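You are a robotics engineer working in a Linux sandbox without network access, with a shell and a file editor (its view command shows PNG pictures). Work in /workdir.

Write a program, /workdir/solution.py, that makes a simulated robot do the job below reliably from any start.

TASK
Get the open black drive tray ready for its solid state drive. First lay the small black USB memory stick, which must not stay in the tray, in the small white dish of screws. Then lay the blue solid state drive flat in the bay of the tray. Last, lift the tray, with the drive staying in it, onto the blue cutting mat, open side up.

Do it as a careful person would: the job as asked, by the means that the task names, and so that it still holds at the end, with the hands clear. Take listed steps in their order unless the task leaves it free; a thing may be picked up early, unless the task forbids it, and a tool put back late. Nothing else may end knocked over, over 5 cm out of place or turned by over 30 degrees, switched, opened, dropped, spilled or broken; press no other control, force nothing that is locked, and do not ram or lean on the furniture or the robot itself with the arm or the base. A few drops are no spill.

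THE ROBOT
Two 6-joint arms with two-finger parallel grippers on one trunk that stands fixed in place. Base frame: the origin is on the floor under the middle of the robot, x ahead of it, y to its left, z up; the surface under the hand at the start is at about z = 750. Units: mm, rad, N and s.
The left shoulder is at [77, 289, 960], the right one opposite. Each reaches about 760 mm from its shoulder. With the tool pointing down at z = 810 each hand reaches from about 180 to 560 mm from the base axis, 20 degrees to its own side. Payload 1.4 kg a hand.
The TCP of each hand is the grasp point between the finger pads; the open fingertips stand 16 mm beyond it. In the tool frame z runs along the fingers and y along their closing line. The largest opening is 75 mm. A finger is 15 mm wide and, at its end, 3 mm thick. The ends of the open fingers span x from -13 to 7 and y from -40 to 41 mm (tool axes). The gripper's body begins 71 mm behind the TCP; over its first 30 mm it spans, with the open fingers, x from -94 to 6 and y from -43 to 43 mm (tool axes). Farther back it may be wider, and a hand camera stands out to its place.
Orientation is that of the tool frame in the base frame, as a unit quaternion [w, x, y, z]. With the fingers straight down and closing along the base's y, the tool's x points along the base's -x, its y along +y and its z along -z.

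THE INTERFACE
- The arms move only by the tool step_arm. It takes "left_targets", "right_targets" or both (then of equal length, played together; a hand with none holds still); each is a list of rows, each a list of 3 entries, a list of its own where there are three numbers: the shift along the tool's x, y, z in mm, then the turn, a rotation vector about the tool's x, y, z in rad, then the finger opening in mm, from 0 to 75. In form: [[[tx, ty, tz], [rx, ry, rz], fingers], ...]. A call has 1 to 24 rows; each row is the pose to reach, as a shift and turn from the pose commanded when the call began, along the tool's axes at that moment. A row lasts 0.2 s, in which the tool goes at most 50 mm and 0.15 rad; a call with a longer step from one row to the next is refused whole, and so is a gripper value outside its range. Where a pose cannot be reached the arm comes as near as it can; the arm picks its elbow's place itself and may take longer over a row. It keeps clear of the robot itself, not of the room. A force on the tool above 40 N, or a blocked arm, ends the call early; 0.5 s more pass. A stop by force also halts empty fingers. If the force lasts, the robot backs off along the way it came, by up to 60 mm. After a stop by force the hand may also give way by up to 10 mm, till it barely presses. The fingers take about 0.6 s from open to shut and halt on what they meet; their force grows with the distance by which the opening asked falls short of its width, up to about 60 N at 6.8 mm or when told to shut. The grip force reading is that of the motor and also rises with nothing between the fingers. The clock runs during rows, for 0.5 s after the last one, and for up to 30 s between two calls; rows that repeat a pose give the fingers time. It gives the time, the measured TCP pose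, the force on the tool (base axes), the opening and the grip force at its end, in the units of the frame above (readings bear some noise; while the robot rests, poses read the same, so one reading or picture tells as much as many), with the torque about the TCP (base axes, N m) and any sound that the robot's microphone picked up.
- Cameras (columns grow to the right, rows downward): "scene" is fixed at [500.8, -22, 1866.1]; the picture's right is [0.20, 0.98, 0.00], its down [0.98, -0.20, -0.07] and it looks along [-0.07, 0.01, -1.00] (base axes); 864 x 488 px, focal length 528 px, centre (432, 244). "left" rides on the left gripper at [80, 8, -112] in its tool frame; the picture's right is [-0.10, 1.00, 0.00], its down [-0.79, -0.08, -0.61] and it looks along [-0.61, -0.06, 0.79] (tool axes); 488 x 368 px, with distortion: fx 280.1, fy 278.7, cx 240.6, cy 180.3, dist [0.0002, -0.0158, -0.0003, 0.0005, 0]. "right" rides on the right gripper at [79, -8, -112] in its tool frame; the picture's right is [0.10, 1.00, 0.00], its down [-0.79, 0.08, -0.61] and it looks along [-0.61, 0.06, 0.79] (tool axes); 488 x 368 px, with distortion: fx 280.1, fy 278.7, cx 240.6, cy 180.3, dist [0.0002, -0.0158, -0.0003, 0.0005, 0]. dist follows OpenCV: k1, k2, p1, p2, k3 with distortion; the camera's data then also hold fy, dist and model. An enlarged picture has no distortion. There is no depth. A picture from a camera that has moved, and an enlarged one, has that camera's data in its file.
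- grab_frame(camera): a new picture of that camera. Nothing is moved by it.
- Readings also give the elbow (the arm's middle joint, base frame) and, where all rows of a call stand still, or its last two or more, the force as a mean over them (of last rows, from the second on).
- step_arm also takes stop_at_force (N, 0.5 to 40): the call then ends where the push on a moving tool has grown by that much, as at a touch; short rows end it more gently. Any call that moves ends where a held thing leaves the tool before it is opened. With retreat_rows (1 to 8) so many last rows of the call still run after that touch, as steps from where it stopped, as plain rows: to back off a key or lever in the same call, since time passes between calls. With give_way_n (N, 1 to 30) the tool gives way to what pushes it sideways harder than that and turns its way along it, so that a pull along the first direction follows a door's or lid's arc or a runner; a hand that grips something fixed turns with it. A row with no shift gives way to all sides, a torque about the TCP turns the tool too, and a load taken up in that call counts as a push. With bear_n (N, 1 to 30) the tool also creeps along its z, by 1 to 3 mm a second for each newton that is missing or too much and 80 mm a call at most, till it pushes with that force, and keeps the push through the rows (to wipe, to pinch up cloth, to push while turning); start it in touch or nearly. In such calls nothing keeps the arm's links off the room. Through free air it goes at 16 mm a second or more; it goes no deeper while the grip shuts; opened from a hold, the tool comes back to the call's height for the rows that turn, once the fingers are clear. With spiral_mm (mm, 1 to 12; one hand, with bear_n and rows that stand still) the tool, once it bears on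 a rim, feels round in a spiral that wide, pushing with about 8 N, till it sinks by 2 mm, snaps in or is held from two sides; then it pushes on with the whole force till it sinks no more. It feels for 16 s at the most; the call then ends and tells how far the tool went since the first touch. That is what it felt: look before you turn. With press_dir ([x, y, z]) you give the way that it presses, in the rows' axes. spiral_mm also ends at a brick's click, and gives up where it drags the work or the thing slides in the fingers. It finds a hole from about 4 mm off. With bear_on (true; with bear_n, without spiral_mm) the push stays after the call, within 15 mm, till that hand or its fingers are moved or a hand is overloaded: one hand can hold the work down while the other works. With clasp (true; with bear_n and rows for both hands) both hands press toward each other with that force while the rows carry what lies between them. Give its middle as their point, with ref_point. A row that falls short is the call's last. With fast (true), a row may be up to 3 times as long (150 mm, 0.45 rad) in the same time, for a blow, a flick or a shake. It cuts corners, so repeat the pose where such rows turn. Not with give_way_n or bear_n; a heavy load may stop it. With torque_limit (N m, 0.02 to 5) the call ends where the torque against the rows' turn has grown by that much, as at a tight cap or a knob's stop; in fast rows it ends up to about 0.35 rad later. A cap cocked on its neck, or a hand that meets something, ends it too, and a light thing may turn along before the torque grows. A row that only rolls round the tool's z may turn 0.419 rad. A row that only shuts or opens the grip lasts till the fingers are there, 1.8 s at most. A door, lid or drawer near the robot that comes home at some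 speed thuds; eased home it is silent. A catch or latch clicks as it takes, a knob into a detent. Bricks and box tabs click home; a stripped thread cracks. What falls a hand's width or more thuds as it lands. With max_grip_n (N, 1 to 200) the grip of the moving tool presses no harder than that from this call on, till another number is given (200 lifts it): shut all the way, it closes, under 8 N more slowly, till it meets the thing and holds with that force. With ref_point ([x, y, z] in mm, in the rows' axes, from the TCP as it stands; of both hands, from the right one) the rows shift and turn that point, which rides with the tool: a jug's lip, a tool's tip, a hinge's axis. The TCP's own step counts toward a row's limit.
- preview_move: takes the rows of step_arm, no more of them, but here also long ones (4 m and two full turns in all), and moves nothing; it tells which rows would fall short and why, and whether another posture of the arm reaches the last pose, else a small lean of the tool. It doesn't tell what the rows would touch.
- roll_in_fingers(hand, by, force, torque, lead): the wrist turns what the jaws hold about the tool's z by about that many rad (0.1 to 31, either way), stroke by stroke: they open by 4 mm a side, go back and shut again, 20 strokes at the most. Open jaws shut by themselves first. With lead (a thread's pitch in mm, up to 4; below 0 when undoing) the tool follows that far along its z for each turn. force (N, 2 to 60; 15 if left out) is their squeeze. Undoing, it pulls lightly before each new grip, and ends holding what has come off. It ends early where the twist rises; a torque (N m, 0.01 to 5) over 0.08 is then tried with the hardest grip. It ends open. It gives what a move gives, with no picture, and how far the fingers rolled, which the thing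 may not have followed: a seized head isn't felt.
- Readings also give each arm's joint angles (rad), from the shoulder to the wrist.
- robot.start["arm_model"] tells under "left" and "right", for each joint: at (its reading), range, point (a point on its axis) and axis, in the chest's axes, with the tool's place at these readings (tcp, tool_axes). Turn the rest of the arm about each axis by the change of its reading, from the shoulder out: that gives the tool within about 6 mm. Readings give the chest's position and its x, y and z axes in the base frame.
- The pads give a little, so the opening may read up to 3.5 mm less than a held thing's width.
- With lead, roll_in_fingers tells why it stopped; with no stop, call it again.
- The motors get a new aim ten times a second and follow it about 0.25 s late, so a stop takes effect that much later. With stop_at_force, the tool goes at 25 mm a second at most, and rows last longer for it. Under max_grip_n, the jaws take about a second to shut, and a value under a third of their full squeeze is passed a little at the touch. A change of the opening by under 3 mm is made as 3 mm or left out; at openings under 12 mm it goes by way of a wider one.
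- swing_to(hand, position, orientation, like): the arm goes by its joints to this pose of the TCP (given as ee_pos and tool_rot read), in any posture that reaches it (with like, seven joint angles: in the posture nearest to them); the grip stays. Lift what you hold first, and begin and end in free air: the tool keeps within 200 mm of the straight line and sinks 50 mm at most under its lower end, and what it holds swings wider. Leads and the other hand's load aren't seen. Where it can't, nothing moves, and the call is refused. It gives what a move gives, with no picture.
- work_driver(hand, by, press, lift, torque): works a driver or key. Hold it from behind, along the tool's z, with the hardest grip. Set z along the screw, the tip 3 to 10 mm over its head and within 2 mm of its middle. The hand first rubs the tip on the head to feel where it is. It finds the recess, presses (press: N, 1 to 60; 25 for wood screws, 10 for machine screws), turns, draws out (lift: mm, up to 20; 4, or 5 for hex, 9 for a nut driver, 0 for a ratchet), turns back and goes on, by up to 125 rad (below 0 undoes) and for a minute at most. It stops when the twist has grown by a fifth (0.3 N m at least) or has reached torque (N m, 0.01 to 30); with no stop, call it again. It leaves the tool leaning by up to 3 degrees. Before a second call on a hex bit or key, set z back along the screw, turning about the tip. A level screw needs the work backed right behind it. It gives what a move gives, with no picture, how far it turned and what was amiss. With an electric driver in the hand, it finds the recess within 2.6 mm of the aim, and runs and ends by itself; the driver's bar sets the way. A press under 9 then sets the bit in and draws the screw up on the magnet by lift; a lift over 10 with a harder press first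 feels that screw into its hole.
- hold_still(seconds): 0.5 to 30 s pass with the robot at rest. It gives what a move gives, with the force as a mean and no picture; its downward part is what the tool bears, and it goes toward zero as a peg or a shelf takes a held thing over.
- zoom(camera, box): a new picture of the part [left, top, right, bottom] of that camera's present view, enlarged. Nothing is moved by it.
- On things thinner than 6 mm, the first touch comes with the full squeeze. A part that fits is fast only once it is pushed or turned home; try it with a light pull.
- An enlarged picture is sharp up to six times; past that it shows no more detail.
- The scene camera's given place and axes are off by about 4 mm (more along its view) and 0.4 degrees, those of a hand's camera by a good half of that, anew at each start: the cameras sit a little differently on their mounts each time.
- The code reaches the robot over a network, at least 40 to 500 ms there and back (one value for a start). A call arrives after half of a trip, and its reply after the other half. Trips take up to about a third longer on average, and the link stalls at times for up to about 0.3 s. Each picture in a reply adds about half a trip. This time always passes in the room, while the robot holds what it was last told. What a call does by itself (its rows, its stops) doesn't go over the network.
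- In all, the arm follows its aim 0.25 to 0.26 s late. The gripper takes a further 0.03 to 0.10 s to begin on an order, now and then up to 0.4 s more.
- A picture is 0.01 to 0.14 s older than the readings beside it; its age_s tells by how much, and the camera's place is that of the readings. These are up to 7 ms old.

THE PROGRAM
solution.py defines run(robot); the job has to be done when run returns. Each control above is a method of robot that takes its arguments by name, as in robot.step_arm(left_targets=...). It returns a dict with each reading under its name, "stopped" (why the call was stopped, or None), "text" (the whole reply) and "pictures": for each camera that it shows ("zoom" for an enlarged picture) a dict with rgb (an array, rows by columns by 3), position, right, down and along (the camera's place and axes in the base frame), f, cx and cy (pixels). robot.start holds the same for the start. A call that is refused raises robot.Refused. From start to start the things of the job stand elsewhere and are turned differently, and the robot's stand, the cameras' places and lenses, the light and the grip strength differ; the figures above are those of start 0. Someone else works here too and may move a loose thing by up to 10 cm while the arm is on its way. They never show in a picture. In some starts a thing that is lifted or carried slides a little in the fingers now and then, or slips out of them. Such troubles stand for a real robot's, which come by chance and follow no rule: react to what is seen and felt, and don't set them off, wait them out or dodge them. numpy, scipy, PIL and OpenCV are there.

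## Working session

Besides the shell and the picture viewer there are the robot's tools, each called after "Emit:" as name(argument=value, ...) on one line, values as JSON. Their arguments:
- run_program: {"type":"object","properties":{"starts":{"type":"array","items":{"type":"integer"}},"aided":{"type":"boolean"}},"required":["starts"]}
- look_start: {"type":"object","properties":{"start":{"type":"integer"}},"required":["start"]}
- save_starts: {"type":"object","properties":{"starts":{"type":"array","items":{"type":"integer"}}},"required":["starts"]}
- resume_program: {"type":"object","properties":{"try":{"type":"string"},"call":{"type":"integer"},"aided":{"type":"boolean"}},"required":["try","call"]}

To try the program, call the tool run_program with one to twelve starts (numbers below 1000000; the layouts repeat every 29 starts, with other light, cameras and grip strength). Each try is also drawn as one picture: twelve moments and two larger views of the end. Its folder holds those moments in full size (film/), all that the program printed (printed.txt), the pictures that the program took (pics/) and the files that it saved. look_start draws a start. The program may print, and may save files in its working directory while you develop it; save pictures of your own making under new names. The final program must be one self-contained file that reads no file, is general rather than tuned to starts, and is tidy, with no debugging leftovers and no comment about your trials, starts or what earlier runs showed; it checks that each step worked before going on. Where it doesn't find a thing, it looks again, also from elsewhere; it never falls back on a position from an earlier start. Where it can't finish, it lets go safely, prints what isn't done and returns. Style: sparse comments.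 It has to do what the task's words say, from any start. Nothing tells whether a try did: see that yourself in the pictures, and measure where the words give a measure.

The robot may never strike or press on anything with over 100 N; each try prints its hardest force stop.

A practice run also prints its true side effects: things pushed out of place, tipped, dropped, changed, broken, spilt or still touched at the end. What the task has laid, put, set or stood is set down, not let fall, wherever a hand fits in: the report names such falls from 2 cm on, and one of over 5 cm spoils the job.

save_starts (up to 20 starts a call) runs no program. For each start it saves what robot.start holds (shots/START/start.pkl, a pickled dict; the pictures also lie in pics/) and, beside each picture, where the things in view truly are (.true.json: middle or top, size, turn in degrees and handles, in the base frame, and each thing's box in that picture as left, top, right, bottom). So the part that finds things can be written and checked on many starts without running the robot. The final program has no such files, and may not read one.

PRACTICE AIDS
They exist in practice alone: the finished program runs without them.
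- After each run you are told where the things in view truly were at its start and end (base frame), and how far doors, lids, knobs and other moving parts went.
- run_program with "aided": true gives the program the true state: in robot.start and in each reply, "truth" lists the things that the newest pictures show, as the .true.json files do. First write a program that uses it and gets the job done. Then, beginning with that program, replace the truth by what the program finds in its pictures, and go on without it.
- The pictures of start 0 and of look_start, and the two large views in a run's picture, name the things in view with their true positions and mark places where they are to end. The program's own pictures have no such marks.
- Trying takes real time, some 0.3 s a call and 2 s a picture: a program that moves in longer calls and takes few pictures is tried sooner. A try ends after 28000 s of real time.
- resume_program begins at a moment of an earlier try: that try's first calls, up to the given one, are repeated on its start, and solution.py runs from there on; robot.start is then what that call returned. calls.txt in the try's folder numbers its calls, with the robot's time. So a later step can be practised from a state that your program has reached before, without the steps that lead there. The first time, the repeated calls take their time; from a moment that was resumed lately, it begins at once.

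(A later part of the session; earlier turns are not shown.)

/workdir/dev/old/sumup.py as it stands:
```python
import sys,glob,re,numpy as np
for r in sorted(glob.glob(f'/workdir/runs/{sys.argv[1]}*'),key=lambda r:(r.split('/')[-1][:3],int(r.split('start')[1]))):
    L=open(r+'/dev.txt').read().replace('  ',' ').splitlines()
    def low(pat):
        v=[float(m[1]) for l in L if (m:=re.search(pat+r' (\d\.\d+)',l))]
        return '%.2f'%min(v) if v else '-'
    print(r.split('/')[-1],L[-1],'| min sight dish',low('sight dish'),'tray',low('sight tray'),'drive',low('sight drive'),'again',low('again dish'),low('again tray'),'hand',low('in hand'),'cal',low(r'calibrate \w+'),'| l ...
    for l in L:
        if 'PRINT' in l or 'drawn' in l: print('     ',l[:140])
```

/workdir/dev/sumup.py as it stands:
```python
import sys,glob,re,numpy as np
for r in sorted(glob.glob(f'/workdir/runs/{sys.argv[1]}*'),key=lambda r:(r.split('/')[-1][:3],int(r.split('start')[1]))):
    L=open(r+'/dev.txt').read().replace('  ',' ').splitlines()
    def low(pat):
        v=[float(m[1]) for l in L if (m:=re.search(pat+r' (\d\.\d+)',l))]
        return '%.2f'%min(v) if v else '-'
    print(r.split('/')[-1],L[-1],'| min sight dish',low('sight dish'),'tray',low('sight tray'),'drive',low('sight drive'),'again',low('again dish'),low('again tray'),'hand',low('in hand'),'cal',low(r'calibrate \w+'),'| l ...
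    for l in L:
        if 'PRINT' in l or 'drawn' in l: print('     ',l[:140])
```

Emit:
run_program(starts=[1029,1032,1057,1049,1025,1018,160,161,162,163], aided=true)

```text
start 1029: the program ran to its end; ended at 220 s after 161 calls; force stops 0; side effects: none; picture: runs/027_start1029/film.png
truly, at the start (base frame, mm): usb stick middle [283.0, 36.0, 759.0], turned 119.0 degrees; white screw dish top [288.0, -241.0, 751.0], turned -172.0 degrees; solid state drive middle [284.0, 343.0, 753.0], turned -33.0 degrees; black enclosure tray bay top [286.0, 38.0, 755.0], turned 29.0 degrees; enclosure tray middle [300.0, 46.0, 766.0], turned 29.0 degrees; blue cutting mat top [650.0, 0.0, 753.0], turned -90.0 degrees; drive screw middle [293.0, -232.0, 755.0], turned -134.0 degrees; drive screw middle [313.0, -229.0, 754.0], turned -63.0 degrees; drive screw middle [274.0, -237.0, 754.0], turned 83.0 degrees; drive screw middle [261.0, -238.0, 754.0], turned -35.0 degrees; screw dish middle [288.0, -241.0, 756.0], turned -172.0 degrees; drive screw middle [294.0, -245.0, 754.0], turned 31.0 degrees; drive screw middle [265.0, -252.0, 755.0], turned -83.0 degrees; drive screw middle [282.0, -252.0, 754.0], turned 41.0 degrees; drive screw middle [315.0, -246.0, 755.0], turned -144.0 degrees; hard drive middle [535.0, 425.0, 763.0], turned -86.0 degrees
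truly, at the end (base frame, mm): usb stick middle [289.0, -241.0, 762.0], turned 7.0 degrees; white screw dish top [288.0, -241.0, 751.0], turned -172.0 degrees; solid state drive middle [616.0, 70.0, 761.0], turned 90.0 degrees; black enclosure tray bay top [617.0, 70.0, 758.0], turned 90.0 degrees; enclosure tray middle [617.0, 86.0, 769.0], turned 90.0 degrees; blue cutting mat top [650.0, 0.0, 753.0], turned -90.0 degrees; drive screw middle [261.0, -238.0, 754.0], turned -35.0 degrees; screw dish middle [288.0, -241.0, 756.0], turned -172.0 degrees; drive screw middle [274.0, -237.0, 754.0], turned 83.0 degrees; drive screw middle [315.0, -246.0, 755.0], turned -144.0 degrees; drive screw middle [293.0, -232.0, 755.0], turned -134.0 degrees; drive screw middle [313.0, -229.0, 754.0], turned -63.0 degrees; hard drive middle [535.0, 425.0, 763.0], turned -86.0 degrees; hard drive middle [525.0, 620.0, 763.0], turned -95.0 degrees; square usb plug middle [546.0, -481.0, 756.0], turned 160.0 degrees; screwdriver middle [574.0, -348.0, 757.0], turned -153.0 degrees
truly, parts that move: grey enclosure power switch turns from -12 (shut) to 12 (open) degrees: -12 at the start, -12 to -12 on the way, -12 at the end
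the left arm stopped short: stopped in row 6 (left hand): the held thing left the tool; the commanded pose is now the measured one

start 1032: the program ran to its end; ended at 212 s after 115 calls; force stops 0; side effects: none; picture: runs/027_start1032/film.png
truly, at the start (base frame, mm): usb stick middle [305.0, 50.0, 759.0], turned 118.0 degrees; white screw dish top [419.0, -265.0, 751.0], turned 143.0 degrees; solid state drive middle [385.0, 337.0, 753.0], turned 46.0 degrees; black enclosure tray bay top [309.0, 51.0, 755.0], turned 28.0 degrees; enclosure tray middle [323.0, 59.0, 766.0], turned 28.0 degrees; blue cutting mat top [650.0, 0.0, 753.0], turned -90.0 degrees; screw dish middle [419.0, -265.0, 756.0], turned 143.0 degrees; hard drive middle [535.0, 425.0, 763.0], turned -86.0 degrees; cutting mat middle [649.0, 1.0, 751.0], turned -90.0 degrees
truly, at the end (base frame, mm): usb stick middle [420.0, -265.0, 762.0], turned -38.0 degrees; white screw dish top [419.0, -265.0, 751.0], turned 143.0 degrees; solid state drive middle [591.0, 75.0, 761.0], turned 91.0 degrees; black enclosure tray bay top [590.0, 75.0, 758.0], turned 90.0 degrees; enclosure tray middle [590.0, 91.0, 769.0], turned 90.0 degrees; blue cutting mat top [650.0, 0.0, 753.0], turned -90.0 degrees; screw dish middle [419.0, -265.0, 756.0], turned 143.0 degrees; square usb plug middle [546.0, -481.0, 756.0], turned 160.0 degrees; hard drive middle [535.0, 425.0, 763.0], turned -86.0 degrees; hard drive middle [525.0, 620.0, 763.0], turned -95.0 degrees; screwdriver middle [574.0, -348.0, 757.0], turned -153.0 degrees
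truly, parts that move: screw box lid turns from 0 (shut) to 150 (open) degrees: -0 at the start, -0 to -0 on the way, -0 at the end; grey enclosure power switch turns from -12 (shut) to 12 (open) degrees: -12 at the start, -12 to -12 on the way, -12 at the end

start 1057: the program ran to its end; ended at 223 s after 157 calls; force stops 0; side effects: none; picture: runs/027_start1057/film.png
truly, at the start (base frame, mm): usb stick middle [380.0, 113.0, 759.0], turned 98.0 degrees; white screw dish top [365.0, -209.0, 751.0], turned 90.0 degrees; solid state drive middle [341.0, 297.0, 753.0], turned 56.0 degrees; black enclosure tray bay top [384.0, 114.0, 755.0], turned 8.0 degrees; enclosure tray middle [400.0, 116.0, 766.0], turned 8.0 degrees; blue cutting mat top [700.0, 0.0, 753.0], turned -90.0 degrees; drive screw middle [358.0, -185.0, 755.0], turned 178.0 degrees; drive screw middle [355.0, -201.0, 754.0], turned -57.0 degrees; screw dish middle [365.0, -209.0, 756.0], turned 90.0 degrees; drive screw middle [373.0, -215.0, 755.0], turned 128.0 degrees; drive screw middle [356.0, -235.0, 755.0], turned 117.0 degrees; drive screw middle [373.0, -236.0, 754.0], turned -161.0 degrees; hard drive middle [585.0, 425.0, 763.0], turned -86.0 degrees
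truly, at the end (base frame, mm): usb stick middle [365.0, -211.0, 762.0], turned 92.0 degrees; white screw dish top [365.0, -209.0, 751.0], turned 90.0 degrees; solid state drive middle [654.0, 136.0, 761.0], turned 0.0 degrees; black enclosure tray bay top [654.0, 136.0, 758.0], turned 1.0 degrees; enclosure tray middle [670.0, 136.0, 769.0], turned 1.0 degrees; blue cutting mat top [700.0, 0.0, 753.0], turned -90.0 degrees; screw dish middle [365.0, -209.0, 756.0], turned 90.0 degrees; hard drive middle [585.0, 425.0, 763.0], turned -86.0 degrees; hard drive middle [575.0, 620.0, 763.0], turned -95.0 degrees; square usb plug middle [596.0, -481.0, 756.0], turned 160.0 degrees
truly, parts that move: grey enclosure power switch turns from -12 (shut) to 12 (open) degrees: -12 at the start, -12 to -12 on the way, -12 at the end
the left arm stopped short: stopped in row 6 (left hand): the held thing left the tool; the commanded pose is now the measured one
the left arm stopped short: stopped in row 6 (left hand): the held thing left the tool; the commanded pose is now the measured one

start 1049: the program ran to its end; ended at 232 s after 140 calls; force stops 0; side effects: none; picture: runs/027_start1049/film.png
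truly, at the start (base frame, mm): usb stick middle [320.0, -24.0, 759.0], turned -35.0 degrees; white screw dish top [284.0, -288.0, 751.0], turned 59.0 degrees; solid state drive middle [225.0, 139.0, 753.0], turned 111.0 degrees; black enclosure tray bay top [318.0, -27.0, 755.0], turned -125.0 degrees; enclosure tray middle [309.0, -40.0, 766.0], turned -125.0 degrees; blue cutting mat top [650.0, -50.0, 753.0], turned -90.0 degrees; screw dish middle [284.0, -288.0, 756.0], turned 59.0 degrees; screwdriver middle [574.0, -398.0, 757.0], turned -153.0 degrees; cutting mat middle [649.0, -49.0, 751.0], turned -90.0 degrees; hard drive middle [535.0, 375.0, 763.0], turned -86.0 degrees; square usb plug middle [546.0, -531.0, 756.0], turned 160.0 degrees
truly, at the end (base frame, mm): usb stick middle [282.0, -290.0, 762.0], turned 59.0 degrees; white screw dish top [284.0, -288.0, 751.0], turned 59.0 degrees; solid state drive middle [600.0, -150.0, 761.0], turned -91.0 degrees; black enclosure tray bay top [600.0, -151.0, 758.0], turned 89.0 degrees; enclosure tray middle [600.0, -135.0, 769.0], turned 89.0 degrees; blue cutting mat top [650.0, -50.0, 753.0], turned -90.0 degrees; screw dish middle [284.0, -288.0, 756.0], turned 59.0 degrees; drive screw middle [303.0, -269.0, 754.0], turned -164.0 degrees; hard drive middle [525.0, 570.0, 763.0], turned -95.0 degrees; square usb plug middle [546.0, -531.0, 756.0], turned 160.0 degrees; hard drive middle [535.0, 375.0, 763.0], turned -86.0 degrees; screwdriver middle [574.0, -398.0, 757.0], turned -153.0 degrees
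truly, parts that move: black enclosure power switch turns from -12 (shut) to 12 (open) degrees: -12 at the start, -12 to -12 on the way, -12 at the end; screw box lid turns from 0 (shut) to 150 (open) degrees: -0 at the start, -0 to -0 on the way, -0 at the end

start 1025: the program ran to its end; ended at 210 s after 127 calls; force stops 0; side effects: none; picture: runs/027_start1025/film.png
truly, at the start (base frame, mm): usb stick middle [305.0, -40.0, 759.0], turned 64.0 degrees; white screw dish top [275.0, -337.0, 751.0], turned -147.0 degrees; solid state drive middle [383.0, 165.0, 753.0], turned -19.0 degrees; black enclosure tray bay top [308.0, -42.0, 755.0], turned -26.0 degrees; enclosure tray middle [323.0, -49.0, 766.0], turned -26.0 degrees; blue cutting mat top [600.0, -50.0, 753.0], turned -90.0 degrees; screw dish middle [275.0, -337.0, 756.0], turned -147.0 degrees; black enclosure power switch middle [412.0, -83.0, 767.0], turned to -12.0 degrees (shut -12.0, open 12.0); screwdriver middle [524.0, -398.0, 757.0], turned -153.0 degrees; square usb plug middle [496.0, -531.0, 756.0], turned 160.0 degrees; cutting mat middle [599.0, -49.0, 751.0], turned -90.0 degrees; hard drive middle [485.0, 375.0, 763.0], turned -86.0 degrees; screw box lid middle [608.0, -615.0, 769.0], turned to -0.0 degrees (shut 0.0, open 150.0)
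truly, at the end (base frame, mm): usb stick middle [275.0, -339.0, 762.0], turned 33.0 degrees; white screw dish top [275.0, -337.0, 751.0], turned -147.0 degrees; solid state drive middle [565.0, -113.0, 761.0], turned -76.0 degrees; black enclosure tray bay top [563.0, -111.0, 758.0], turned -75.0 degrees; enclosure tray middle [567.0, -127.0, 769.0], turned -75.0 degrees; blue cutting mat top [600.0, -50.0, 753.0], turned -90.0 degrees; screw dish middle [275.0, -337.0, 756.0], turned -147.0 degrees; square usb plug middle [496.0, -531.0, 756.0], turned 160.0 degrees; hard drive middle [485.0, 375.0, 763.0], turned -86.0 degrees; screwdriver middle [524.0, -398.0, 757.0], turned -153.0 degrees; screw box lid middle [608.0, -615.0, 769.0], turned to -0.0 degrees (shut 0.0, open 150.0)
truly, parts that move: black enclosure power switch turns from -12 (shut) to 12 (open) degrees: -12 at the start, -12 to -12 on the way, -12 at the end; screw box lid turns from 0 (shut) to 150 (open) degrees: -0 at the start, -0 to -0 on the way, -0 at the end
the drive has been moved

start 1018: the program ran to its end; ended at 211 s after 139 calls; force stops 0; side effects: none; picture: runs/027_start1018/film.png
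truly, at the start (base frame, mm): usb stick middle [431.0, 59.0, 759.0], turned -8.0 degrees; white screw dish top [275.0, -235.0, 751.0], turned -20.0 degrees; solid state drive middle [317.0, 294.0, 753.0], turned -108.0 degrees; black enclosure tray bay top [430.0, 55.0, 755.0], turned -98.0 degrees; enclosure tray middle [428.0, 39.0, 766.0], turned -98.0 degrees; blue cutting mat top [650.0, 0.0, 753.0], turned -90.0 degrees; drive screw middle [253.0, -218.0, 755.0], turned 7.0 degrees; drive screw middle [286.0, -229.0, 754.0], turned -167.0 degrees; drive screw middle [271.0, -228.0, 754.0], turned -178.0 degrees; drive screw middle [300.0, -236.0, 755.0], turned 68.0 degrees; screw dish middle [275.0, -235.0, 756.0], turned -20.0 degrees; drive screw middle [266.0, -241.0, 755.0], turned 18.0 degrees; drive screw middle [285.0, -245.0, 754.0], turned -125.0 degrees; drive screw middle [247.0, -234.0, 754.0], turned 89.0 degrees; drive screw middle [297.0, -250.0, 754.0], turned 116.0 degrees; black enclosure power switch middle [422.0, -56.0, 767.0], turned to -12.0 degrees (shut -12.0, open 12.0)
truly, at the end (base frame, mm): usb stick middle [273.0, -233.0, 761.0], turned -55.0 degrees; white screw dish top [275.0, -235.0, 751.0], turned -20.0 degrees; solid state drive middle [597.0, -71.0, 761.0], turned -90.0 degrees; black enclosure tray bay top [597.0, -70.0, 758.0], turned -91.0 degrees; enclosure tray middle [597.0, -86.0, 769.0], turned -91.0 degrees; blue cutting mat top [650.0, 0.0, 753.0], turned -90.0 degrees; screw dish middle [275.0, -235.0, 756.0], turned -20.0 degrees; hard drive middle [535.0, 425.0, 763.0], turned -86.0 degrees; hard drive middle [525.0, 620.0, 763.0], turned -95.0 degrees; square usb plug middle [546.0, -481.0, 756.0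], turned 160.0 degrees; screwdriver middle [574.0, -348.0, 757.0], turned -153.0 degrees
truly, parts that move: black enclosure power switch turns from -12 (shut) to 12 (open) degrees: -12 at the start, -12 to -12 on the way, -12 at the end
the tray has been moved

start 160: the program ran to its end; ended at 187 s after 111 calls; force stops 0; side effects: none; picture: runs/027_start160/film.png
truly, at the start (base frame, mm): usb stick middle [387.0, -59.0, 759.0], turned 21.0 degrees; white screw dish top [329.0, -287.0, 751.0], turned 47.0 degrees; solid state drive middle [367.0, 110.0, 753.0], turned -72.0 degrees; black enclosure tray bay top [388.0, -63.0, 755.0], turned -69.0 degrees; enclosure tray middle [394.0, -78.0, 766.0], turned -69.0 degrees; blue cutting mat top [700.0, -100.0, 753.0], turned -90.0 degrees; black enclosure power switch middle [436.0, -163.0, 767.0], turned to -12.0 degrees (shut -12.0, open 12.0); drive screw middle [340.0, -264.0, 755.0], turned 135.0 degrees; drive screw middle [352.0, -273.0, 754.0], turned -177.0 degrees; drive screw middle [342.0, -282.0, 754.0], turned -58.0 degrees; drive screw middle [327.0, -275.0, 754.0], turned -100.0 degrees; screw dish middle [329.0, -287.0, 756.0], turned 47.0 degrees; drive screw middle [331.0, -297.0, 755.0], turned 85.0 degrees; screwdriver middle [624.0, -448.0, 757.0], turned -153.0 degrees; cutting mat middle [699.0, -99.0, 751.0], turned -90.0 degrees; hard drive middle [585.0, 325.0, 763.0], turned -86.0 degrees
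truly, at the end (base frame, mm): usb stick middle [327.0, -288.0, 762.0], turned 45.0 degrees; white screw dish top [329.0, -287.0, 751.0], turned 47.0 degrees; solid state drive middle [620.0, -191.0, 761.0], turned -90.0 degrees; black enclosure tray bay top [619.0, -191.0, 758.0], turned -90.0 degrees; enclosure tray middle [619.0, -207.0, 769.0], turned -90.0 degrees; blue cutting mat top [700.0, -100.0, 753.0], turned -90.0 degrees; screw dish middle [329.0, -287.0, 756.0], turned 47.0 degrees; hard drive middle [575.0, 520.0, 763.0], turned -95.0 degrees; screwdriver middle [624.0, -448.0, 757.0], turned -153.0 degrees; square usb plug middle [596.0, -581.0, 756.0], turned 160.0 degrees
truly, parts that move: black enclosure power switch turns from -12 (shut) to 12 (open) degrees: -12 at the start, -12 to -12 on the way, -12 at the end

start 161: the program ran to its end; ended at 186 s after 121 calls; force stops 0; side effects: none; picture: runs/027_start161/film.png
truly, at the start (base frame, mm): usb stick middle [350.0, -39.0, 759.0], turned -27.0 degrees; white screw dish top [383.0, -287.0, 751.0], turned 17.0 degrees; solid state drive middle [339.0, 265.0, 753.0], turned 171.0 degrees; black enclosure tray bay top [348.0, -43.0, 755.0], turned -117.0 degrees; enclosure tray middle [341.0, -57.0, 766.0], turned -117.0 degrees; blue cutting mat top [600.0, -100.0, 753.0], turned -90.0 degrees; drive screw middle [404.0, -273.0, 755.0], turned 105.0 degrees; drive screw middle [388.0, -276.0, 754.0], turned -130.0 degrees; drive screw middle [376.0, -284.0, 754.0], turned -141.0 degrees; drive screw middle [397.0, -289.0, 754.0], turned -88.0 degrees; screw dish middle [383.0, -287.0, 756.0], turned 17.0 degrees; drive screw middle [410.0, -286.0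, 754.0], turned 153.0 degrees; drive screw middle [379.0, -297.0, 755.0], turned 55.0 degrees; drive screw middle [355.0, -286.0, 755.0], turned 44.0 degrees; drive screw middle [360.0, -303.0, 754.0], turned 126.0 degrees; screwdriver middle [524.0, -448.0, 757.0], turned -153.0 degrees
truly, at the end (base frame, mm): usb stick middle [383.0, -288.0, 762.0], turned 15.0 degrees; white screw dish top [383.0, -287.0, 751.0], turned 17.0 degrees; solid state drive middle [545.0, -80.0, 761.0], turned 91.0 degrees; black enclosure tray bay top [546.0, -80.0, 758.0], turned -89.0 degrees; enclosure tray middle [546.0, -96.0, 769.0], turned -89.0 degrees; blue cutting mat top [600.0, -100.0, 753.0], turned -90.0 degrees; hard drive middle [475.0, 520.0, 763.0], turned -95.0 degrees; screw dish middle [383.0, -287.0, 756.0], turned 17.0 degrees; screwdriver middle [524.0, -448.0, 757.0], turned -153.0 degrees; square usb plug middle [496.0, -581.0, 756.0], turned 160.0 degrees; hard drive middle [485.0, 325.0, 763.0], turned -86.0 degrees
truly, parts that move: grey enclosure power switch turns from -12 (shut) to 12 (open) degrees: -12 at the start, -12 to -12 on the way, -12 at the end

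start 162: the program ran to its end; ended at 197 s after 126 calls; force stops 0; side effects: none; picture: runs/027_start162/film.png
truly, at the start (base frame, mm): usb stick middle [305.0, 50.0, 759.0], turned 118.0 degrees; white screw dish top [419.0, -265.0, 751.0], turned 143.0 degrees; solid state drive middle [385.0, 337.0, 753.0], turned 46.0 degrees; black enclosure tray bay top [309.0, 51.0, 755.0], turned 28.0 degrees; enclosure tray middle [323.0, 59.0, 766.0], turned 28.0 degrees; blue cutting mat top [650.0, 0.0, 753.0], turned -90.0 degrees; drive screw middle [402.0, -244.0, 754.0], turned -80.0 degrees; drive screw middle [395.0, -256.0, 755.0], turned -129.0 degrees; drive screw middle [413.0, -253.0, 754.0], turned 38.0 degrees; drive screw middle [407.0, -268.0, 754.0], turned -4.0 degrees; screw dish middle [419.0, -265.0, 756.0], turned 143.0 degrees; drive screw middle [429.0, -262.0, 755.0], turned -179.0 degrees; drive screw middle [421.0, -273.0, 754.0], turned -15.0 degrees; drive screw middle [435.0, -288.0, 755.0], turned 170.0 degrees; hard drive middle [535.0, 425.0, 763.0], turned -86.0 degrees; cutting mat middle [649.0, 1.0, 751.0], turned -90.0 degrees
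truly, at the end (base frame, mm): usb stick middle [419.0, -264.0, 762.0], turned -38.0 degrees; white screw dish top [419.0, -265.0, 751.0], turned 143.0 degrees; solid state drive middle [591.0, 74.0, 761.0], turned 90.0 degrees; black enclosure tray bay top [590.0, 74.0, 758.0], turned 90.0 degrees; enclosure tray middle [590.0, 90.0, 769.0], turned 90.0 degrees; blue cutting mat top [650.0, 0.0, 753.0], turned -90.0 degrees; drive screw middle [435.0, -288.0, 755.0], turned 171.0 degrees; screw dish middle [419.0, -265.0, 756.0], turned 143.0 degrees; drive screw middle [413.0, -253.0, 754.0], turned 38.0 degrees; drive screw middle [402.0, -244.0, 754.0], turned -80.0 degrees; drive screw middle [429.0, -262.0, 755.0], turned -179.0 degrees; drive screw middle [445.0, -274.0, 754.0], turned -108.0 degrees; square usb plug middle [546.0, -481.0, 756.0], turned 160.0 degrees; hard drive middle [535.0, 425.0, 763.0], turned -86.0 degrees; hard drive middle [525.0, 620.0, 763.0], turned -95.0 degrees; screwdriver middle [574.0, -348.0, 757.0], turned -153.0 degrees

start 163: the program ran to its end; ended at 193 s after 124 calls; force stops 0; side effects: none; picture: runs/027_start163/film.png
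truly, at the start (base frame, mm): usb stick middle [316.0, -70.0, 759.0], turned -109.0 degrees; white screw dish top [383.0, -267.0, 751.0], turned -116.0 degrees; solid state drive middle [336.0, 233.0, 753.0], turned -28.0 degrees; black enclosure tray bay top [312.0, -68.0, 755.0], turned 161.0 degrees; enclosure tray middle [297.0, -63.0, 766.0], turned 161.0 degrees; blue cutting mat top [650.0, -50.0, 753.0], turned -90.0 degrees; screw dish middle [383.0, -267.0, 756.0], turned -116.0 degrees; hard drive middle [535.0, 375.0, 763.0], turned -86.0 degrees; cutting mat middle [649.0, -49.0, 751.0], turned -90.0 degrees; screwdriver middle [574.0, -398.0, 757.0], turned -153.0 degrees
truly, at the end (base frame, mm): usb stick middle [382.0, -271.0, 762.0], turned -118.0 degrees; white screw dish top [383.0, -267.0, 751.0], turned -116.0 degrees; solid state drive middle [589.0, -148.0, 761.0], turned -89.0 degrees; black enclosure tray bay top [589.0, -147.0, 758.0], turned 90.0 degrees; enclosure tray middle [589.0, -130.0, 769.0], turned 90.0 degrees; blue cutting mat top [650.0, -50.0, 753.0], turned -90.0 degrees; screw dish middle [383.0, -267.0, 756.0], turned -116.0 degrees; hard drive middle [525.0, 570.0, 763.0], turned -95.0 degrees; square usb plug middle [546.0, -531.0, 756.0], turned 160.0 degrees; hard drive middle [535.0, 375.0, 763.0], turned -86.0 degrees; screwdriver middle [574.0, -398.0, 757.0], turned -153.0 degrees
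truly, parts that move: screw box lid turns from 0 (shut) to 150 (open) degrees: -0 at the start, -0 to -0 on the way, -0 at the end; grey enclosure power switch turns from -12 (shut) to 12 (open) degrees: -12 at the start, -12 to -12 on the way, -12 at the end
```

```bash
cd /workdir/dev; python3 sumup.py 027 | cut -c1-150
```

```text
027_start160 111 182s cpu 18 | min sight dish 0.90 tray 0.81 drive 0.98 again 0.88 0.81 hand 0.62 cal 0.90 | lowers 8 hovers 5 plans 3 sweeps 0
027_start161 121 183s cpu 18 | min sight dish 0.92 tray 0.84 drive 0.99 again 0.88 0.88 hand 0.76 cal 0.88 | lowers 8 hovers 7 plans 3 sweeps 0
027_start162 126 191s cpu 21 | min sight dish 0.83 tray 0.71 drive 0.99 again 0.81 0.80 hand 0.69 cal 0.87 | lowers 8 hovers 7 plans 3 sweeps 0
027_start163 124 188s cpu 18 | min sight dish 0.86 tray 0.76 drive 0.97 again 0.88 0.78 hand 0.79 cal 0.83 | lowers 8 hovers 6 plans 3 sweeps 0
027_start1018 139 207s cpu 23 | min sight dish 0.92 tray 0.70 drive 0.94 again 0.84 0.80 hand 0.75 cal 0.88 | lowers 8 hovers 6 plans 5 sweeps 0
      101 146s PRINT the tray has been moved
027_start1025 127 205s cpu 20 | min sight dish 0.91 tray 0.81 drive 0.01 again 0.90 0.83 hand 0.65 cal 0.86 | lowers 8 hovers 5 plans 4 sweeps 0
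      62 96s PRINT the drive has been moved
027_start1029 161 215s cpu 27 | min sight dish 0.87 tray 0.75 drive 0.97 again 0.81 0.88 hand 0.66 cal 0.77 | lowers 9 hovers 8 plans 4 sweeps 0
      78 109s PRINT the left arm stopped short: stopped in row 6 (left hand): the held thing left the tool; the commanded pose is now the measured
027_start1032 115 207s cpu 18 | min sight dish 0.90 tray 0.73 drive 0.99 again 0.87 0.88 hand 0.66 cal 0.88 | lowers 8 hovers 5 plans 3 sweeps 0
027_start1049 140 229s cpu 19 | min sight dish 0.93 tray 0.83 drive 0.21 again 0.62 0.76 hand 0.72 cal 0.88 | lowers 9 hovers 5 plans 12 sweeps 0
      72 119s drawn [210. 156.1 764.7] [1.4 2. 1.6]
027_start1057 157 220s cpu 25 | min sight dish 0.92 tray 0.86 drive 0.99 again 0.89 0.86 hand 0.62 cal 0.87 | lowers 10 hovers 9 plans 5 sweeps 0
      72 101s PRINT the left arm stopped short: stopped in row 6 (left hand): the held thing left the tool; the commanded pose is now the measured
      91 129s PRINT the left arm stopped short: stopped in row 6 (left hand): the held thing left the tool; the commanded pose is now the measured
```

```bash
cd /workdir/dev; mkdir -p old/v17; cp kin.py view.py shapes.py track.py arm.py eyes.py transfer.py job.py old/v17/; grep -v drift ../runs/027_start1018/dev.txt | awk '$1>=92 && $1<=112' | cut -c1-150;  grep -v drift ../runs/027_start1049/dev.txt | grep -E "sight drive|again tray|drawn" | cut -c1-150; python3 show.py 027_start1018 'tray' 92-112
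```

```text
92 130s area tray [428.  34.] 0.8 @[432.5  24.9 751.8] -98.2
92 130s beside stick dish 0.9 [-1.9  1.   5. ] @[ 279.2 -241.3  778.3] -55.3
93 130s resting stick 0.88 [-1.9  0.9  5. ] tilt [0. 0.] @[ 279.2 -241.4  778.3] -55.4
93 130s beside stick tray 0.44 [10.1 43.9  5. ] @[474.5   8.7 756.8] 80.9
94 130s resting stick 0.36 [ 8.9 44.   5. ] tilt [-0.  0.] @[474.7   9.8 756.8] 79.4
94 130s beside drive tray 0.97 [-15.   -0.4   5.1] @[434.2  39.8 756.9] -98.1
96 130s plan tray left 1.62 pitch 30 on [  2.  -52.   17.9] at [382.  38. 782.] -98 to [601.  72. 753.] -90 ease 1.0
99 144s sight tray 0.7 shift [0.1 5.4 2.6] tilt [-1.2  0.7] @[432.6  30.4 752.6] -101.1
101 146s sight tray 0.71 shift [ 7.3 31.9 -1.4] tilt [-0.2  0.3] @[437.2  63.9 750. ] -100.5
101 146s PRINT the tray has been moved
105 158s area dish [ 281. -243.] 0.93 @[ 280.7 -242.8  773.5] -20.3
106 158s area tray [437.  64.] 0.8 @[432.4  24.9 751.6] -98.2
106 158s beside stick dish 0.9 [-1.9  0.9  5. ] @[ 279.2 -241.3  778.4] -55.3
107 158s resting stick 0.88 [-1.9  0.9  5. ] tilt [0. 0.] @[ 279.3 -241.3  778.5] -55.4
107 158s beside stick tray 0.47 [-32.9  43.9   5. ] @[480.6  51.2 756.6] 80.2
108 158s resting stick 0.35 [-47.6  41.4  35.5] tilt [ -6. -34.] @[480.2  66.1 787.1] 82.4
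108 158s beside drive tray 0.98 [-15.   -0.3   5.1] @[434.3  39.8 756.7] -98.1
110 158s plan tray right 1.68 pitch 30 on [ -2.  -52.   17.9] at [380.  26. 782.] 82 to [ 602. -101.  753.] -90 ease 1.0
60 97s sight drive 0.99 shift [-15.1 -12.   -0.2] tilt [ 0.2 -0.6] @[216.2 131.1 749.8] 111.7
62 101s sight drive 0.99 shift [ 4.  -0.5  3.2] tilt [-0.9 -0. ] @[220.5 129.4 752.9] 111.5
72 119s drawn [210.  156.1 764.7] [1.4 2.  1.6]
75 123s sight drive 0.21 shift [-0.8  8.  13.3] tilt [-3.   1.5] @[226.3 116.1 766.1] 110.1
76 123s sight drive 0.99 shift [66.9 25.8  2.1] tilt [-0.3 -0.1] @[294.  134.  754.9] 111.6
80 133s sight drive 0.99 shift [ 4.3  3.8 -2.6] tilt [-0.  -0.6] @[297.7 137.4 751.9] 111.7
82 135s sight drive 0.99 shift [-0.4 -0.2 -1.3] tilt [0.1 0. ] @[297.3 135.9 750.6] 111.6
85 138s sight drive 0.94 shift [ 0.1 -0.8  0.3] tilt [0.  0.2] @[297.5 135.2 750.9] 111.6
93 150s again tray 0.77 shift [ 0.2 -0.4 -0.2] @[298.1 -54.3 753.4] -124.7
95 152s again tray 0.76 shift [1.2 0.4 0.2] @[299.3 -53.9 753.6] -124.5
98 154s again tray 0.78 shift [ 0.2  0.1 -0.2] @[299.5 -53.8 753.4] -124.5
8
```

View /workdir/dev/a.png

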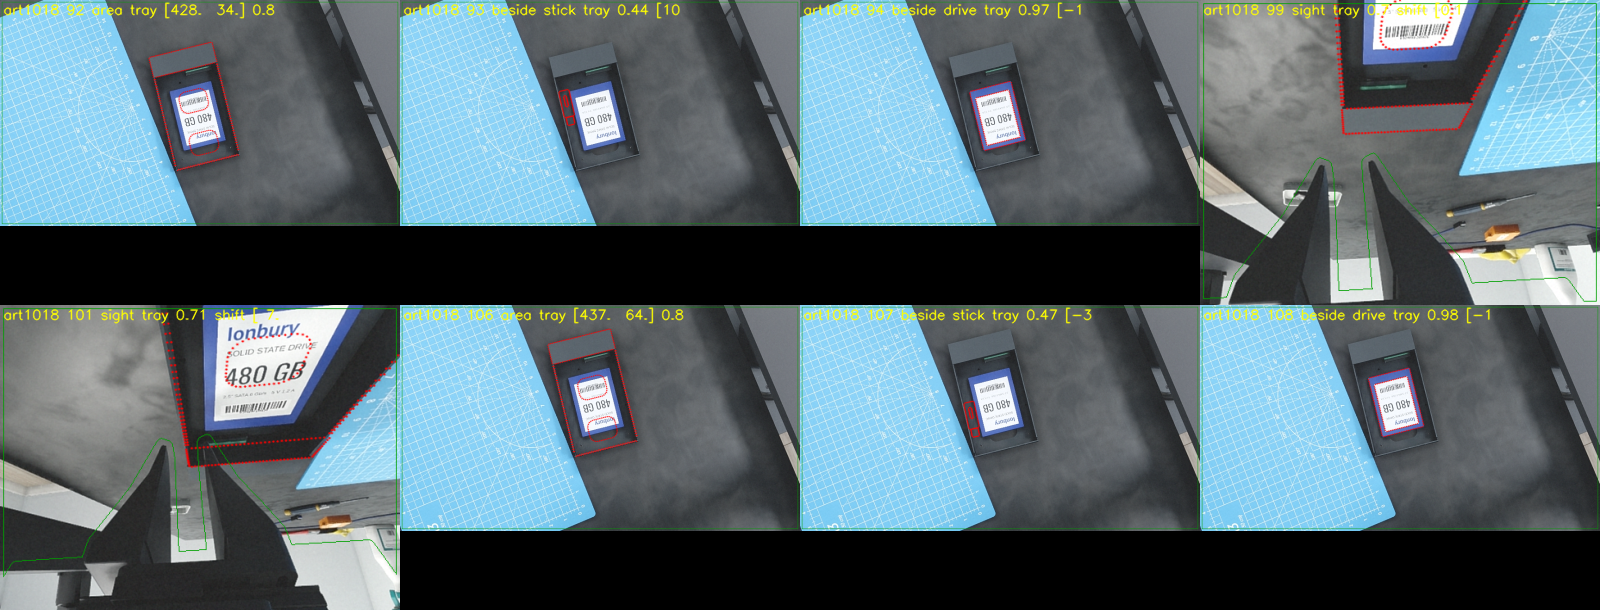

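```bash
cd /workdir/dev; ls; wc -l kin.py view.py shapes.py track.py arm.py eyes.py transfer.py job.py; cat build.py
```

```text
a.png
arm.py
b.png
build.py
c.png
collect_main.py
d0.txt
d1.txt
d2.txt
d3.txt
devlog.py
dry.py
exp2.py
exp3.py
exp4.py
exp5.py
eyes.py
fing.pkl
fing.py
fing2.py
fits.pkl
h.png
hook.py
job.py
kin.py
m0.png
m1.png
m2.png
m3.png
moves.py
nom.pkl
old
q.py
shapes.py
show.py
slips.py
sumup.py
t1.py
t1.txt
t10.py
t11.py
t12.py
t13.py
t14.py
t15.py
t16.py
t17.py
t18.py
t19.py
t2.py
t20.py
t21.py
t22.py
t23.py
t24.py
t25.py
t26.py
t27.py
t28.py
t29.py
t3.py
t30.py
t31.py
t32.py
t33.py
t34.py
t4.py
t5.py
t6.py
t7.py
t8.py
t9.py
tplan.py
tplan2.py
track.py
transfer.py
util.py
view.py
  122 kin.py
   73 view.py
  123 shapes.py
  145 track.py
  217 arm.py
  188 eyes.py
  370 transfer.py
   59 job.py
 1297 total
import sys,re
main=sys.argv[1]; dev='dev' in sys.argv[2:]; drop=[a for a in sys.argv[2:] if a.startswith('{')]
out=[]
for f in ['kin','view','shapes','track','arm']+(['eyes','transfer'] if main=='job' else [])+[main]+(['devlog'] if dev else [])+(['hook'] if drop else []):
    s=open(f'/workdir/dev/{f}.py').read()
    s=re.sub(r'(?m)^from \w+ import \*\n','',s)
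    if not dev: s=re.sub(r'(?m)^.*# DEV\n','',s)
    out.append(s.strip('\n'))
if drop: out.append('DROP = '+drop[0])
if 'stop' in sys.argv: out.append('''_round = Job.clear_hands
def clear_hands(self):
    _round(self)
    if HOOK['done'] == set(DROP):
        t = self.eyes.seen['tray']; v = self.eyes.overhead(t[:2, 3], (150, 150)); log('after', view=v, shape=TRAY, T=t); raise SystemExit
Job.clear_hands = clear_hands
_run2 = run
def run(robot):
    try: _run2(robot)
    except SystemExit: pass''')
open('/workdir/solution.py','w').write('\n\n\n'.join(out)+'\n')
```

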